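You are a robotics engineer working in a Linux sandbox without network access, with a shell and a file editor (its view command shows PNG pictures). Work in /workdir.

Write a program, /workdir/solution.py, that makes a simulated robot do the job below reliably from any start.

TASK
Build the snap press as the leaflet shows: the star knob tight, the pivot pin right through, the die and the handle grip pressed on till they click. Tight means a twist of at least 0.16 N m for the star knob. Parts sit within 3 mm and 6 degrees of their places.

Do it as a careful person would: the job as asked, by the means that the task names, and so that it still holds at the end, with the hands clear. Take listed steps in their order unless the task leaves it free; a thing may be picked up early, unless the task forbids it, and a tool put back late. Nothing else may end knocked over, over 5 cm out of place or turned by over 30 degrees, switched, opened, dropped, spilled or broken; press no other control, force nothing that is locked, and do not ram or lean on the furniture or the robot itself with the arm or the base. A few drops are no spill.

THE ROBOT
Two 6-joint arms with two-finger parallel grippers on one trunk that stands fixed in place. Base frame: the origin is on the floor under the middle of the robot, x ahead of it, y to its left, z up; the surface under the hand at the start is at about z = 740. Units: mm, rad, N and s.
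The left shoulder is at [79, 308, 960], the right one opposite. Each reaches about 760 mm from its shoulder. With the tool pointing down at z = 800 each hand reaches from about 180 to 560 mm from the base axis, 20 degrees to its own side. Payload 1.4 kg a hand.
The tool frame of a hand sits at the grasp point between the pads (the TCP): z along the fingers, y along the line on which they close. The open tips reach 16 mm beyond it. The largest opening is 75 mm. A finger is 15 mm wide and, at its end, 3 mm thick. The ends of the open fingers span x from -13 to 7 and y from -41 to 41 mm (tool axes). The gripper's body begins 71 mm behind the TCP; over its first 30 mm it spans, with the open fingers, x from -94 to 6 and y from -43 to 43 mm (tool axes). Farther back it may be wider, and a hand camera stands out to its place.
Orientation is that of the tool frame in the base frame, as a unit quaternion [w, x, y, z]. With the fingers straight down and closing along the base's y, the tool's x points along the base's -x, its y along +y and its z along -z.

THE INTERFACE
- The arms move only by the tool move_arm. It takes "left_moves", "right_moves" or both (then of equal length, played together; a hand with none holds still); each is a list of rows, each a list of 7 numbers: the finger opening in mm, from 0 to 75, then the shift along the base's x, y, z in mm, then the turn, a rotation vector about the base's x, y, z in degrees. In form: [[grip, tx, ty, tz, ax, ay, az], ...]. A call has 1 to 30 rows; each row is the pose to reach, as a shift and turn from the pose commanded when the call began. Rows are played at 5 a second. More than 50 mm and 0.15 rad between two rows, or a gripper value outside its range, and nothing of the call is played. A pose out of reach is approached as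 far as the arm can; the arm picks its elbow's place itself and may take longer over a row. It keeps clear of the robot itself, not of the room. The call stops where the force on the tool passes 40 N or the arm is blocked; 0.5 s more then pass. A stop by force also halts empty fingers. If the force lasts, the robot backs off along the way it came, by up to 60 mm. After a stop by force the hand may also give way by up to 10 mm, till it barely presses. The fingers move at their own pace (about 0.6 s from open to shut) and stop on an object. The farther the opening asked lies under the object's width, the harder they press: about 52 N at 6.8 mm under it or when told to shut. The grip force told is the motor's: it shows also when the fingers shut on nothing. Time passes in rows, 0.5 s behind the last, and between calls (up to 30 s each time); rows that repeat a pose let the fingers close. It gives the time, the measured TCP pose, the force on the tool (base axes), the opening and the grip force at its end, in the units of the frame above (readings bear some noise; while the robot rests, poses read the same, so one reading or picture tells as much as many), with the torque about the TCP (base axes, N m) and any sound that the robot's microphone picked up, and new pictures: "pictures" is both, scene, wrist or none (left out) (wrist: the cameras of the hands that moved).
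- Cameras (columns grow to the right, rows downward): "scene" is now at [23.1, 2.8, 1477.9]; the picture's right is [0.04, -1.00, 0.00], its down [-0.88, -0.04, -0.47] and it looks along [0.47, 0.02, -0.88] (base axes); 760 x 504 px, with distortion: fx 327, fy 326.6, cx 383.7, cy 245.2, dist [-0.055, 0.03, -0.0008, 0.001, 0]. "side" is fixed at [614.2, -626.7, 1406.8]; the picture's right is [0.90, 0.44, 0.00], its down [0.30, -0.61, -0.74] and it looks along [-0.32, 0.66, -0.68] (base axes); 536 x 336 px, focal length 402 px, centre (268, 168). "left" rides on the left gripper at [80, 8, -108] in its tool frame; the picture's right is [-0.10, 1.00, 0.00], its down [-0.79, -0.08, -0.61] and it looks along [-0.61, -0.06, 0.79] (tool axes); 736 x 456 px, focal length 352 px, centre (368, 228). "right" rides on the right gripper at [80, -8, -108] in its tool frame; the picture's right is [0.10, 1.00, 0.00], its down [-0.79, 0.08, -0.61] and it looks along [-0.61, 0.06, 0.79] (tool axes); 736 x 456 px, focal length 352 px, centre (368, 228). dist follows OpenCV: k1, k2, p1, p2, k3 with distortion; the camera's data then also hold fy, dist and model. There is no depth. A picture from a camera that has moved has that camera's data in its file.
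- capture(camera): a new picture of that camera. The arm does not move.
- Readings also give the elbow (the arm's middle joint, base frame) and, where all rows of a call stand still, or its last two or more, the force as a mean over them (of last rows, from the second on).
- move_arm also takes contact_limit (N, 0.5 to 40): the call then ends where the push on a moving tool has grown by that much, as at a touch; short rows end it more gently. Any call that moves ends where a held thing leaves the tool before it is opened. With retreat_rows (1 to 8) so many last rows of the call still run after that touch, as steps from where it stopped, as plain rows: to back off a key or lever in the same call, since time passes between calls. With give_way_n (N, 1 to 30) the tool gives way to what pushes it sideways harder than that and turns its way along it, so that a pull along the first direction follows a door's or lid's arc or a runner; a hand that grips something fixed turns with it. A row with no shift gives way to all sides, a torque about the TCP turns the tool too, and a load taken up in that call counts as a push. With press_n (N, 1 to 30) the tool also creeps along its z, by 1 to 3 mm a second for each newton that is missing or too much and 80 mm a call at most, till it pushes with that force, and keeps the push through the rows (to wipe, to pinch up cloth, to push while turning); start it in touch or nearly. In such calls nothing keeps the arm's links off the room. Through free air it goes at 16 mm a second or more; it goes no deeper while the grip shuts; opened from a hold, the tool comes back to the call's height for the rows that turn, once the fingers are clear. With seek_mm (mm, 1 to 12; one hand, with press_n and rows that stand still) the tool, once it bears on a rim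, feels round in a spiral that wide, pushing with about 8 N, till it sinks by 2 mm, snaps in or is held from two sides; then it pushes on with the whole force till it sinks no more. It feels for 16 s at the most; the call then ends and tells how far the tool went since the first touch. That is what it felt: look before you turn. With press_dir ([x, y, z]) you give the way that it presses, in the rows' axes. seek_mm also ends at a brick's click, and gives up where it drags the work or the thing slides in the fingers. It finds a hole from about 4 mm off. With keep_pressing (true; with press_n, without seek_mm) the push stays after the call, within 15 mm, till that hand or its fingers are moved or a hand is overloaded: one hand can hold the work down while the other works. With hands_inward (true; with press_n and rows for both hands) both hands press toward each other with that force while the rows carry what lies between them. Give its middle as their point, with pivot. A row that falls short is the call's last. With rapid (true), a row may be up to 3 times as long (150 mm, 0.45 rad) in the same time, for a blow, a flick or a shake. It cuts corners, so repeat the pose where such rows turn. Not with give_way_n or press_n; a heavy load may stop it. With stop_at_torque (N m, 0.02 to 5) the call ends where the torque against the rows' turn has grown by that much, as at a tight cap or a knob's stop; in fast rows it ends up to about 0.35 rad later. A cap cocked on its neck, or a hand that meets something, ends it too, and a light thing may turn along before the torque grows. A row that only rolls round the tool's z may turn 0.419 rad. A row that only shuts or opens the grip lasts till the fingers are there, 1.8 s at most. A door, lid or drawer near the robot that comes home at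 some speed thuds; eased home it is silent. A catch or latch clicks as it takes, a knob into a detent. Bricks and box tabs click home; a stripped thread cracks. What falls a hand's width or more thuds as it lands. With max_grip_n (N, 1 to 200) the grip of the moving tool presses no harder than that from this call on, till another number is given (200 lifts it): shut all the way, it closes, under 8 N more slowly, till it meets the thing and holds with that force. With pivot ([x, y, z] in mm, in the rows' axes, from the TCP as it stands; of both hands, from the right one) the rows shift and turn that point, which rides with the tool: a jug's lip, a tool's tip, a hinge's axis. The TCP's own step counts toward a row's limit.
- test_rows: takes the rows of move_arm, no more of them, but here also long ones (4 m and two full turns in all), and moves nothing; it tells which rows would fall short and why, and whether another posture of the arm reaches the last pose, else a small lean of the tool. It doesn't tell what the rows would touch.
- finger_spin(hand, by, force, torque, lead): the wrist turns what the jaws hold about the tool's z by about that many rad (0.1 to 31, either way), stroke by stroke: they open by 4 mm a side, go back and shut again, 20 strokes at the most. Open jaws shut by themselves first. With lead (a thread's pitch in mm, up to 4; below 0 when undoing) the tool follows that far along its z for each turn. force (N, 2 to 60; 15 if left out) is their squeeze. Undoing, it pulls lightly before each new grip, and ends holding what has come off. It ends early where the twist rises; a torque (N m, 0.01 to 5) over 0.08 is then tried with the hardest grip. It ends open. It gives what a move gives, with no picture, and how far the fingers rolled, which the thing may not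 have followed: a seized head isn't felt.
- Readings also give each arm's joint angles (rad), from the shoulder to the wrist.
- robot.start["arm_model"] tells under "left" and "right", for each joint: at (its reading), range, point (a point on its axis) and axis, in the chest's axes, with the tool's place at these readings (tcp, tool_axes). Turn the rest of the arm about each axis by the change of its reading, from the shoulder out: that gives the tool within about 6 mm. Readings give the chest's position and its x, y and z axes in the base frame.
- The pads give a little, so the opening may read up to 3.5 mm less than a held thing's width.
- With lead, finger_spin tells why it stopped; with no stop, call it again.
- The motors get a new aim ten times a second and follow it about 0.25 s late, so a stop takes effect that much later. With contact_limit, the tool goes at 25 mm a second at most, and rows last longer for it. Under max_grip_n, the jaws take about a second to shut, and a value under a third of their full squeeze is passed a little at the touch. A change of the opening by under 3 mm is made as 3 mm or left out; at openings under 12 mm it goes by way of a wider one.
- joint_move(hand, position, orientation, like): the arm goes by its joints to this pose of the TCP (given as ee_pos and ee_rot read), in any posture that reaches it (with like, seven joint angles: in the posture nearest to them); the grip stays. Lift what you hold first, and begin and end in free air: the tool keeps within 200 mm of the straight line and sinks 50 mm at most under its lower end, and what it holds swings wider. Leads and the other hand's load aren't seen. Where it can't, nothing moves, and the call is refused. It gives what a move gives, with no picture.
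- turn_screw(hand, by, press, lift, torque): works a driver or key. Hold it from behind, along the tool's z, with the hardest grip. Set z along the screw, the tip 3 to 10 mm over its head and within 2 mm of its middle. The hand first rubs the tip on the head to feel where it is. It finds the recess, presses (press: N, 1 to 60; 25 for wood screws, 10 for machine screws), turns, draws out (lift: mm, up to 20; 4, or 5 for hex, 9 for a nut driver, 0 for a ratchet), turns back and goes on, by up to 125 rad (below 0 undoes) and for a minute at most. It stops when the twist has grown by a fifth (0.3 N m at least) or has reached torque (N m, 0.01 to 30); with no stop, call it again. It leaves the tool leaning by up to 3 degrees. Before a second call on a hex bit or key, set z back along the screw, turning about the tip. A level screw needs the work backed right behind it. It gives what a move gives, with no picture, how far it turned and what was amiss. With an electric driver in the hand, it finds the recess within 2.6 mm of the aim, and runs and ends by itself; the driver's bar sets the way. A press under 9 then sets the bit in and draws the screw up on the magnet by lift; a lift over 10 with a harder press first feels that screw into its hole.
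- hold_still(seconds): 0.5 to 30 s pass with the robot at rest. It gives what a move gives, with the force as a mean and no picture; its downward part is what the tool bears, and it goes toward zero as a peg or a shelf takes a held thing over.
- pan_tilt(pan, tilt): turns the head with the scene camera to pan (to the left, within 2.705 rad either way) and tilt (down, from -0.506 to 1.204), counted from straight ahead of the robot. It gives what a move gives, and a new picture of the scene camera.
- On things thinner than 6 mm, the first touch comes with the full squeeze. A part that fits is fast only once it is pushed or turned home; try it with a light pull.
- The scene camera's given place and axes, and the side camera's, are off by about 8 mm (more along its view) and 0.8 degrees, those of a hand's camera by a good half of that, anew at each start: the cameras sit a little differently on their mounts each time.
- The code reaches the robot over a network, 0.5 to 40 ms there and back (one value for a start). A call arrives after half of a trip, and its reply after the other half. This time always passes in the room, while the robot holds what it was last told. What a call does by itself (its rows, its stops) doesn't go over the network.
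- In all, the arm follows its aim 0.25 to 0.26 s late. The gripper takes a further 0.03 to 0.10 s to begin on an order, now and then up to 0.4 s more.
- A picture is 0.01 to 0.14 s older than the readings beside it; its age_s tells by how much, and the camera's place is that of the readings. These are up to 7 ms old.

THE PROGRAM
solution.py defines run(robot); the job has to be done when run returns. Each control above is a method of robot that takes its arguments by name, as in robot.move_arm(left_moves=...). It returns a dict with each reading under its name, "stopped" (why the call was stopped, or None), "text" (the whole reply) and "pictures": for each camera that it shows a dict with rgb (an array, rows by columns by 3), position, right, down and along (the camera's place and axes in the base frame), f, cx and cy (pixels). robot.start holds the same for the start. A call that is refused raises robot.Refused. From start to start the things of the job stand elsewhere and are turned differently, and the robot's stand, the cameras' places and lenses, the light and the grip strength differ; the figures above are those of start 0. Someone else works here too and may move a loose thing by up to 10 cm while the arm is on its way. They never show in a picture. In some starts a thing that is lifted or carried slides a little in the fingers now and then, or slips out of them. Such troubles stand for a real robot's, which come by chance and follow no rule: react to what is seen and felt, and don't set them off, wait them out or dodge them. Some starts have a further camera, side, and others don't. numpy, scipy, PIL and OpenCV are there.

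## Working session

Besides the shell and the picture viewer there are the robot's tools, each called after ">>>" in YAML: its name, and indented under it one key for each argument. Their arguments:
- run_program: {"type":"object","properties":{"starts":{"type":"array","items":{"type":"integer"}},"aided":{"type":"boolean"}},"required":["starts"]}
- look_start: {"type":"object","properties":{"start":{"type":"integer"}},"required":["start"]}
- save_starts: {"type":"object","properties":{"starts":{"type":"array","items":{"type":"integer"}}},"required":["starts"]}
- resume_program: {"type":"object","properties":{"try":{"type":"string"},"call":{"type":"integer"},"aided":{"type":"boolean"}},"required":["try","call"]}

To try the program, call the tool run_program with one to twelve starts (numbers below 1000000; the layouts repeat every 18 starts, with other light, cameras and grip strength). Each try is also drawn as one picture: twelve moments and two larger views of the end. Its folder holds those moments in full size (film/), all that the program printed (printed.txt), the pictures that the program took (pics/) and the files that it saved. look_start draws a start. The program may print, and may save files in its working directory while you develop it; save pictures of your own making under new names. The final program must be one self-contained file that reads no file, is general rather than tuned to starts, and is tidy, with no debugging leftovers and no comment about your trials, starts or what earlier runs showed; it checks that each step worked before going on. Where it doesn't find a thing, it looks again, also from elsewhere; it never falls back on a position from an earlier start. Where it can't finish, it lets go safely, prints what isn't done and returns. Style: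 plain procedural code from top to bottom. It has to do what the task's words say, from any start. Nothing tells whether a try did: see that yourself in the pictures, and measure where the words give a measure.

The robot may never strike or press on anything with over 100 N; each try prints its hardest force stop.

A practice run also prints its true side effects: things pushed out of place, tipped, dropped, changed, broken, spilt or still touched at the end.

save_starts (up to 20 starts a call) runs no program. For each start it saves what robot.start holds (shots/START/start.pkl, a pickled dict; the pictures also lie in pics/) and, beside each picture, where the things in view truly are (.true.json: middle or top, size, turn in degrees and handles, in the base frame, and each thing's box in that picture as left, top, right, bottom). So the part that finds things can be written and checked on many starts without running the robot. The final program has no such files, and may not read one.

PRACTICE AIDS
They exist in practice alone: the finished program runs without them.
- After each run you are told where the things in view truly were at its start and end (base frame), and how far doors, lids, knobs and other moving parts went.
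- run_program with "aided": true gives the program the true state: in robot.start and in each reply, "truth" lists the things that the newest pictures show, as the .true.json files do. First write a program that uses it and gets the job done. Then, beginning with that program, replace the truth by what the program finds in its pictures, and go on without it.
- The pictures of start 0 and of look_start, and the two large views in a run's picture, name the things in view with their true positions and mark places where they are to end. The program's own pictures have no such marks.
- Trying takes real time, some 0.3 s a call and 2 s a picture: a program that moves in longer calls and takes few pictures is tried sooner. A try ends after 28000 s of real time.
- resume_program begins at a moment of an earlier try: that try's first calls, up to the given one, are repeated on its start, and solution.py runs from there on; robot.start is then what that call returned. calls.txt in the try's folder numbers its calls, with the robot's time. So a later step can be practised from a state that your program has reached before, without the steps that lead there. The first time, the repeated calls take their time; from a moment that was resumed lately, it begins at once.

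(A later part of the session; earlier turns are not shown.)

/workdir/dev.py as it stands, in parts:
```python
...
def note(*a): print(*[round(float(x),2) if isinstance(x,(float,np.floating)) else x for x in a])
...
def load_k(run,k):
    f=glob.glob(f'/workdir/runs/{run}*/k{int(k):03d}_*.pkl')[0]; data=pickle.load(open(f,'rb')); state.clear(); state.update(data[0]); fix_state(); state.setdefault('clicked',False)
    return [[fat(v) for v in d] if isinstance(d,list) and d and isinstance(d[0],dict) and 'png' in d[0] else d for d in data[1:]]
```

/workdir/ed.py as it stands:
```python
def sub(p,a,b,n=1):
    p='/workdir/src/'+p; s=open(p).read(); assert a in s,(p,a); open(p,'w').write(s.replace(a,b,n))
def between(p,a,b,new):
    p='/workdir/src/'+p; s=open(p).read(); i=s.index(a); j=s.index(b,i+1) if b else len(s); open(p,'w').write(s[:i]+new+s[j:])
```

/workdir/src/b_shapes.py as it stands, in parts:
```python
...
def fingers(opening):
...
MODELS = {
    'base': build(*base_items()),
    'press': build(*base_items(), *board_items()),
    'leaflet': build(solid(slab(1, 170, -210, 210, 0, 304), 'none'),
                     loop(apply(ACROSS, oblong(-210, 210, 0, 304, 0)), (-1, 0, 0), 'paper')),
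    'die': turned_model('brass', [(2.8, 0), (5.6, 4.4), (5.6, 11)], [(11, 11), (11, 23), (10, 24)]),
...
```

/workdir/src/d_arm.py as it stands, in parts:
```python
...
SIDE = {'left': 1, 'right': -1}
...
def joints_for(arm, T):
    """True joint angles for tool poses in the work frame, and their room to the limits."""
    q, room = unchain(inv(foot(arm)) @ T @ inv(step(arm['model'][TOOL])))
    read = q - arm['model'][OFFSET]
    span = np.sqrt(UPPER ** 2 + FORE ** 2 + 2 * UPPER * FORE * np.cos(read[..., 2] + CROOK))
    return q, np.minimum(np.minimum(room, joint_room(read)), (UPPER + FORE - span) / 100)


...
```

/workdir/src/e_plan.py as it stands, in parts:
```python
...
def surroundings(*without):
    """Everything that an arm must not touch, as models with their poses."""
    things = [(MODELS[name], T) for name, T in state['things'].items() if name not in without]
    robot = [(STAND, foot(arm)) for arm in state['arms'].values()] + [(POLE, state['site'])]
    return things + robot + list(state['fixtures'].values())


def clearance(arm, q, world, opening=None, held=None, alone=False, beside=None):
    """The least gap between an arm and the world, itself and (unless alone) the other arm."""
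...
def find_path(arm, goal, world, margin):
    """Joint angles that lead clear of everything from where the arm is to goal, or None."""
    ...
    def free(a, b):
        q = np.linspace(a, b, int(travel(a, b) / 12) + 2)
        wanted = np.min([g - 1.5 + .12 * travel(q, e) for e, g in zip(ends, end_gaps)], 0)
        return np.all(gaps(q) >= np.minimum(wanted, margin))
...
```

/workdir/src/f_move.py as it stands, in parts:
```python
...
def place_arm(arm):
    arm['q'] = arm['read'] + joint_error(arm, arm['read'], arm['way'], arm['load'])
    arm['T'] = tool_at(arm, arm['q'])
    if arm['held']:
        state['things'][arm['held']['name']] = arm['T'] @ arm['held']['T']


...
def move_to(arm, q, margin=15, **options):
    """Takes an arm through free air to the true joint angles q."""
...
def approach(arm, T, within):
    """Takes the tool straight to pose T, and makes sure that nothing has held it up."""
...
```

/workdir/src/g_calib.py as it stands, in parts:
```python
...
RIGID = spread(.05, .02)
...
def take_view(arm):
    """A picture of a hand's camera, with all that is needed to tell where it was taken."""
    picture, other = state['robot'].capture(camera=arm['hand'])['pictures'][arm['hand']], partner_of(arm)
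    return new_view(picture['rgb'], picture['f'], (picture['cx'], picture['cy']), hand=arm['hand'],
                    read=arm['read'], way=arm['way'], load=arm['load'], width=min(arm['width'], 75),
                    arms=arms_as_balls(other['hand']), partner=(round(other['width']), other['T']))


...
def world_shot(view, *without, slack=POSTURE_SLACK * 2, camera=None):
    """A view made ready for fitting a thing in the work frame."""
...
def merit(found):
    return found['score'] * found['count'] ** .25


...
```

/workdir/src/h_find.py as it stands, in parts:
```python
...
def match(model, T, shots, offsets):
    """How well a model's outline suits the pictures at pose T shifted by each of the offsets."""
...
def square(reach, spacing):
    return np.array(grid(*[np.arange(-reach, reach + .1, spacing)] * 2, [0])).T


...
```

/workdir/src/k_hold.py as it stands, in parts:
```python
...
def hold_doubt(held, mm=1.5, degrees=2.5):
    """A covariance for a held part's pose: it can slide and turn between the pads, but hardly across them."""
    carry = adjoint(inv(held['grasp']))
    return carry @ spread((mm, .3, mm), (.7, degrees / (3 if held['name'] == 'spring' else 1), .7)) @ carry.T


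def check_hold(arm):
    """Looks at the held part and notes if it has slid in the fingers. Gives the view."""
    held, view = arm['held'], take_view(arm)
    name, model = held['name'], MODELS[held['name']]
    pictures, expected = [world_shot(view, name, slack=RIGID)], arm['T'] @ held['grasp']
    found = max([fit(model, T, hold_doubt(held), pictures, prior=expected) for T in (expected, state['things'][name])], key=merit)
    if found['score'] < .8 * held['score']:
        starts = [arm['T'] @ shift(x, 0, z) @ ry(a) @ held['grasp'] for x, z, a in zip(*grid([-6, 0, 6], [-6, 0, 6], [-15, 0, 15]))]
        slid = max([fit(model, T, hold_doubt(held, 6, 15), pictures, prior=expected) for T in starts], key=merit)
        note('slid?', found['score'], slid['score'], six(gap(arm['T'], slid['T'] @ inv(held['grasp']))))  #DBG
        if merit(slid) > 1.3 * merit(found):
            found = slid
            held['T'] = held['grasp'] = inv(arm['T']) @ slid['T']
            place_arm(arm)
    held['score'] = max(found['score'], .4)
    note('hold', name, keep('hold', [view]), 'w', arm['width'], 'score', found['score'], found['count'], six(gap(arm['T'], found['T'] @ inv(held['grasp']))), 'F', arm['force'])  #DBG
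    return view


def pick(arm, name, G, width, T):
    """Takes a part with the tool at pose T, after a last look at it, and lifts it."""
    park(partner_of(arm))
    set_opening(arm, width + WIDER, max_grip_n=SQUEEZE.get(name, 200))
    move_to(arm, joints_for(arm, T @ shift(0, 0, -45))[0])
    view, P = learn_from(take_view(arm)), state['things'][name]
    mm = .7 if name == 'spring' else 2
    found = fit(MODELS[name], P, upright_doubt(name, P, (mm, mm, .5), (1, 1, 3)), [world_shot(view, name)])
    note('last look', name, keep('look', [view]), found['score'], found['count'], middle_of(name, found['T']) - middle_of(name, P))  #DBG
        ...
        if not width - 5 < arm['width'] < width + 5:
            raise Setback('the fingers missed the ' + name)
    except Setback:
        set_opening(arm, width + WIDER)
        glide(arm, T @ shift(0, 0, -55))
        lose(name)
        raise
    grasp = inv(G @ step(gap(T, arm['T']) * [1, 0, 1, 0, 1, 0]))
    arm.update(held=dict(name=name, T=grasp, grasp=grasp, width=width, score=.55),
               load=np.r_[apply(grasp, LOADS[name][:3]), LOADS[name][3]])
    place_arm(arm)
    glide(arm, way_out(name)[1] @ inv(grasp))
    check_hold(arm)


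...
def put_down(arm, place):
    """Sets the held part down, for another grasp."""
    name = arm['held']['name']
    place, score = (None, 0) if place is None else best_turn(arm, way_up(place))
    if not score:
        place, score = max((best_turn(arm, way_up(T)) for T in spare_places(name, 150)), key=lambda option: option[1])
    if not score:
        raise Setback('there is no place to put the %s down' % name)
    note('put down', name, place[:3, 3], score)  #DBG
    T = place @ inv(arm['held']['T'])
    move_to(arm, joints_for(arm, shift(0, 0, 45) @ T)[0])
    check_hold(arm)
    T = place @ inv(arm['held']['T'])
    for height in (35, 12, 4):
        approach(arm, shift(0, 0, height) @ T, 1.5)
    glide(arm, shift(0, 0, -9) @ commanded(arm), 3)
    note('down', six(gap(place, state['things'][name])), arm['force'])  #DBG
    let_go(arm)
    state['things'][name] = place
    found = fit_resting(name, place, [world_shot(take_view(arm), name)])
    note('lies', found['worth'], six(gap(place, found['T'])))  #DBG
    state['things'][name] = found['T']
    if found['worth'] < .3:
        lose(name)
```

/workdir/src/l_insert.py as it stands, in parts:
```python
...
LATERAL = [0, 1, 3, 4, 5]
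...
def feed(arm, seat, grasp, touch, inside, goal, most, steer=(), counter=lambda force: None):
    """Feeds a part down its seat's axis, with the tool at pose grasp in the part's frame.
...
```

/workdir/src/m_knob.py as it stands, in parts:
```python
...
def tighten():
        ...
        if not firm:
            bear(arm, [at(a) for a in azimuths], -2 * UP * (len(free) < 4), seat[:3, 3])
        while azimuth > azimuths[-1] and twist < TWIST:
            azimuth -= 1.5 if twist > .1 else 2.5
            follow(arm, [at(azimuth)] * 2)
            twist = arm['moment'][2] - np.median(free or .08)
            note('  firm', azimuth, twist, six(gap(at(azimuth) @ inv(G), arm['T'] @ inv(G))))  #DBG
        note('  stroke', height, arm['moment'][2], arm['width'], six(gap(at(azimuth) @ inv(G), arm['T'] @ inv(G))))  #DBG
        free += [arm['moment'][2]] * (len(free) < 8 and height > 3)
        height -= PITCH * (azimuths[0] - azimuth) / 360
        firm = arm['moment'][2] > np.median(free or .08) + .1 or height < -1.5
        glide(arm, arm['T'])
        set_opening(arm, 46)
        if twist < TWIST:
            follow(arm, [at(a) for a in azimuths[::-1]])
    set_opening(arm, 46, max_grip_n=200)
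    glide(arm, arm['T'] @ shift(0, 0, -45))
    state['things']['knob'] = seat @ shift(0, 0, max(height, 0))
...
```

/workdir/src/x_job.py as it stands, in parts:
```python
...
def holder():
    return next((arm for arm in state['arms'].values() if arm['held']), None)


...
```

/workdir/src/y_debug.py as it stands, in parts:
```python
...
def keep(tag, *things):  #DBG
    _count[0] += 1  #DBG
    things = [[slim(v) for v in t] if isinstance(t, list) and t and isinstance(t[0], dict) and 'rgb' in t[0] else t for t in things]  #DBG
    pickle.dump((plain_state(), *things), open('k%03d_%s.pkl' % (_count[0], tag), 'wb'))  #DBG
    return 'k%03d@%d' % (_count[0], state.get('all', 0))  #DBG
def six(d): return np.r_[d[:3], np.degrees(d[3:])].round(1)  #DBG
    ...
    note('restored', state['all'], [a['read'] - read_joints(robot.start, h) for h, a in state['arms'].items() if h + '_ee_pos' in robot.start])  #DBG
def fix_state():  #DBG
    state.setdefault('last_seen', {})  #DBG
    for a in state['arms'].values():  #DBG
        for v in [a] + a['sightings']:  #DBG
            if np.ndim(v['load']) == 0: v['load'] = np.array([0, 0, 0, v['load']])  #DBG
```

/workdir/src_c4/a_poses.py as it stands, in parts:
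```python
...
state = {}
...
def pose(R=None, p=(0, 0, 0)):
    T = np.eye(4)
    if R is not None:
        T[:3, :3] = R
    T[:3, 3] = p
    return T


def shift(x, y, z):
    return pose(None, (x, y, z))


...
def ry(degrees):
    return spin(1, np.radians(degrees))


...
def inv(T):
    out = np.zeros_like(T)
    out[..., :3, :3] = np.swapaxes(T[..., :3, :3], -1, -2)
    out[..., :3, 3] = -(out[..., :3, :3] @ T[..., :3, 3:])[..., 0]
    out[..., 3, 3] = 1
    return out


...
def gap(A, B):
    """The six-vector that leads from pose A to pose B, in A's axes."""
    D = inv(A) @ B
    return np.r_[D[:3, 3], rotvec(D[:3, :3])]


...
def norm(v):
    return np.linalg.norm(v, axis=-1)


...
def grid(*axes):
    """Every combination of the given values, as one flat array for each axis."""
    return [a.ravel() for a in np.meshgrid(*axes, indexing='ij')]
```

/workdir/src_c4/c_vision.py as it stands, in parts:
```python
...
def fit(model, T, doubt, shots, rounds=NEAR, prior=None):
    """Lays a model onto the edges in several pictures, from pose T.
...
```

View /workdir/v/a.png

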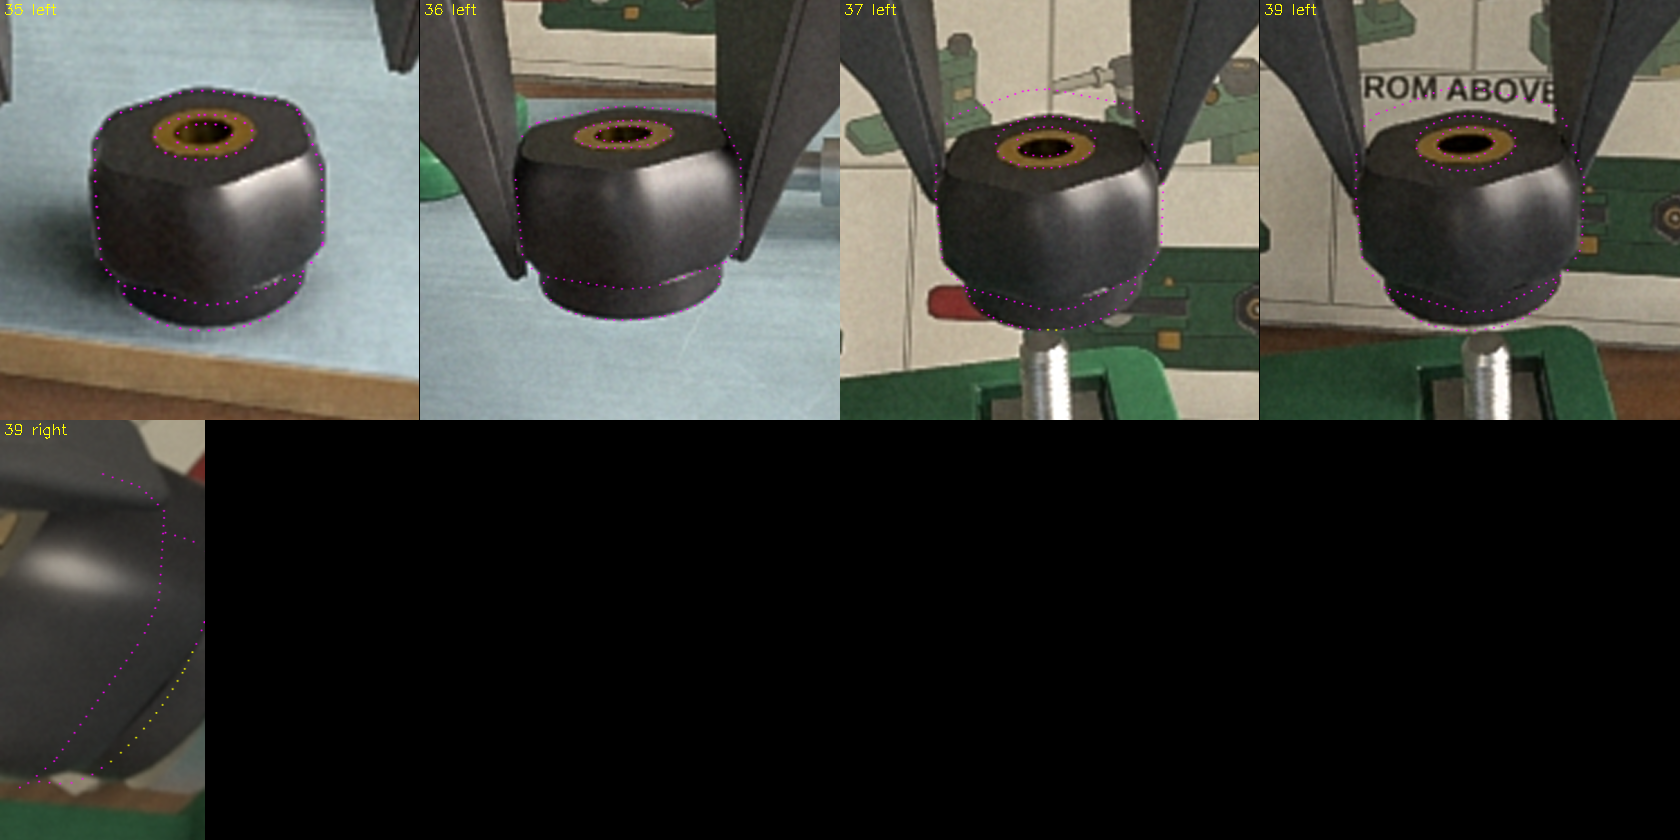

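```bash
cd /workdir; cat > e.py <<'E'
from ed import *
between('k_hold.py',"def check_hold(","def pick(",'''def find_slid(arm, pictures):
    """Fits the held part wherever it may have slid or turned between the pads."""
    held, guesses = arm['held'], []
    model, offsets = MODELS[held['name']], square(5, 1)[:, [0, 2, 1]] @ arm['T'][:3, :3].T
    for x, z, a in zip(*grid([-10, 0, 10], [-10, 0, 10, 20], np.arange(-30, 31, 6))):
        T = arm['T'] @ shift(x, 0, z) @ ry(a) @ held['grasp']
        score = match(model, T, pictures, offsets)
        guesses.append((score.max() * (1 - abs(a) / 200), pose(None, offsets[score.argmax()]) @ T))
    guesses.sort(key=lambda guess: -guess[0])
    return max([fit(model, T, hold_doubt(held, 10, 10), pictures, prior=arm['T'] @ held['grasp']) for _, T in guesses[:12]], key=merit)


def check_hold(arm):
    """Looks at the held part and notes if it has slid in the fingers. Gives the view."""
    held, view = arm['held'], take_view(arm)
    name, expected = held['name'], arm['T'] @ held['grasp']
    pictures = [world_shot(view, name, slack=RIGID)]
    found = max([fit(MODELS[name], T, hold_doubt(held), pictures, prior=expected) for T in (expected, state['things'][name])], key=merit)
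    if found['score'] < .85 * held['score']:
        slid = find_slid(arm, pictures)
        note('slid?', found['score'], slid['score'], six(gap(arm['T'], slid['T'] @ inv(held['grasp']))))  #DBG
        if merit(slid) > 1.25 * merit(found):
            found, held['seen'] = slid, inv(arm['T']) @ slid['T']
            held['T'] = held['grasp'] = held['seen']
    before, held['seen'] = held['seen'], inv(arm['T']) @ found['T']
    moved = gap(inv(before), inv(held['seen']))
    if norm(moved[:3]) > 3.5 and found['score'] > .4:
        held['T'] = held['grasp'] = held['seen']
    held['score'] = max(found['score'], .5)
    place_arm(arm)
    note('hold', name, keep('hold', [view]), 'w', arm['width'], 'score', found['score'], found['count'], six(gap(arm['T'], found['T'] @ inv(held['grasp']))), 'F', arm['force'])  #DBG
    return view


''')
sub('k_hold.py',"T=grasp, grasp=grasp, width","T=grasp, grasp=grasp, seen=grasp, width")
between('k_hold.py',"    T = place @ inv(arm['held']['T'])\n    move_to","    note('down'","""    move_to(arm, joints_for(arm, shift(0, 0, 45) @ place @ inv(arm['held']['T']))[0])
    check_hold(arm)
    T, ground = place @ inv(arm['held']['seen']), pose(None, place[:3, 3])
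    for height in (45, 28):
        approach(arm, shift(0, 0, height) @ T, 1.5)
    feed(arm, ground, inv(ground) @ T, 14, 14, -12, 1.5, LATERAL)
""")
sub('m_knob.py',"        free += [arm['moment'][2]] * (len(free) < 8 and height > 3)\n","        if len(free) < 8 and height > 3:\n            free.append(arm['moment'][2])\n")
sub('y_debug.py',"def fix_state():  #DBG\n","def fix_state():  #DBG\n    for a in state['arms'].values():  #DBG\n        if a['held']: a['held'].setdefault('seen', a['held']['grasp'])  #DBG\n")
E
python3 e.py; cat > t24.py <<'E'
from dev import *
import dev
dev.keep=lambda *a:''
for run,k0,k in (('032_start41',36,37),):
    v=load_k(run,k)[0][0]; T=dict(holder()); load_k(run,k0); g=holder()['held']; load_k(run,k); arm=holder(); arm['held']=g; place_arm(arm)
    dev.take_view=lambda a:v; t=time.time(); check_hold(arm); print(time.time()-t)
load_k('032_start40',14)
arm=state['arms']['right']; q=np.array([.75 * SIDE[arm['hand']], -.2, .25, -.25, 0, 0]); world=surroundings()
print(arm['q'],arm['T'][:3,3],arm['T'][:3,2],clearance(arm,np.array([arm['q'],q]),world),clearance(arm,np.array([arm['q'],q]),world,alone=True),clearance(arm,np.array([arm['q'],q]),[],alone=True),state['arms']['left']['T'][:3,3])
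for i in range(4):
    t=time.time(); print(find_path(arm,q,world,15) is not None,find_path(arm,q,world,7.5) is not None,time.time()-t)
E
python3 t24.py
```

```text
slid? 0.1 0.65 [ 7.4  0.1 12.3  0.   0.8  0.3]
hold knob  w 30.4 score 0.65 106 [ 0. -0.  0. -0. -0.  0.] F [-1.8  0.7 -0.7]
0.6117987632751465
[ 1.11  0.84  0.09 -1.5  -0.63  0.12] [-100.75   84.67   34.  ] [ 0.74  0.12 -0.66] [26.2 40. ] [26.2 40. ] [40. 40.] [-2.12 42.19 84.55]
False False 2.6346960067749023
False False 2.5141987800598145
False False 2.701550245285034
False False 2.6689486503601074
```

```bash
cd /workdir && ls && wc -l src/* && cat build.sh && cat t24.py
```

```text
body.py
build.sh
dbg.py
dev.py
e.py
ed.py
f_base.py
f_crad.py
f_fing.py
f_head.py
f_kin.py
f_kin2.py
f_kin3.py
f_leaf.py
f_press.py
f_small.py
kin.py
lib0.py
mont.py
n.sh
pics
runs
s.sh
sf.py
shapefit.py
shots
solution.py
src
src_c4
start0
states
summ.py
t1.py
t10.py
t11.py
t12.py
t13.py
t14.py
t15.py
t16.py
t17.py
t18.py
t19.py
t2.py
t20.py
t21.py
t22.py
t23.py
t24.py
t3.py
t4.py
t5.py
t6.py
t7.py
t8.py
t9.py
tr.py
v
vcore.py
vk.py
vm.py
vz.py
   138 src/a_poses.py
   208 src/b_shapes.py
   183 src/c_vision.py
   114 src/d_arm.py
   140 src/e_plan.py
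   166 src/f_move.py
   127 src/g_calib.py
   208 src/h_find.py
   288 src/i_parts.py
   160 src/j_grasp.py
   118 src/k_hold.py
   260 src/l_insert.py
    63 src/m_knob.py
   100 src/x_job.py
    51 src/y_debug.py
    45 src/z_run.py
  2369 total
#!/bin/bash
cat src/[a-y]_*.py ${1:-src/z_run.py} > solution.py
from dev import *
import dev
dev.keep=lambda *a:''
for run,k0,k in (('032_start41',36,37),):
    v=load_k(run,k)[0][0]; T=dict(holder()); load_k(run,k0); g=holder()['held']; load_k(run,k); arm=holder(); arm['held']=g; place_arm(arm)
    dev.take_view=lambda a:v; t=time.time(); check_hold(arm); print(time.time()-t)
load_k('032_start40',14)
arm=state['arms']['right']; q=np.array([.75 * SIDE[arm['hand']], -.2, .25, -.25, 0, 0]); world=surroundings()
print(arm['q'],arm['T'][:3,3],arm['T'][:3,2],clearance(arm,np.array([arm['q'],q]),world),clearance(arm,np.array([arm['q'],q]),world,alone=True),clearance(arm,np.array([arm['q'],q]),[],alone=True),state['arms']['left']['T'][:3,3])
for i in range(4):
    t=time.time(); print(find_path(arm,q,world,15) is not None,find_path(arm,q,world,7.5) is not None,time.time()-t)
```

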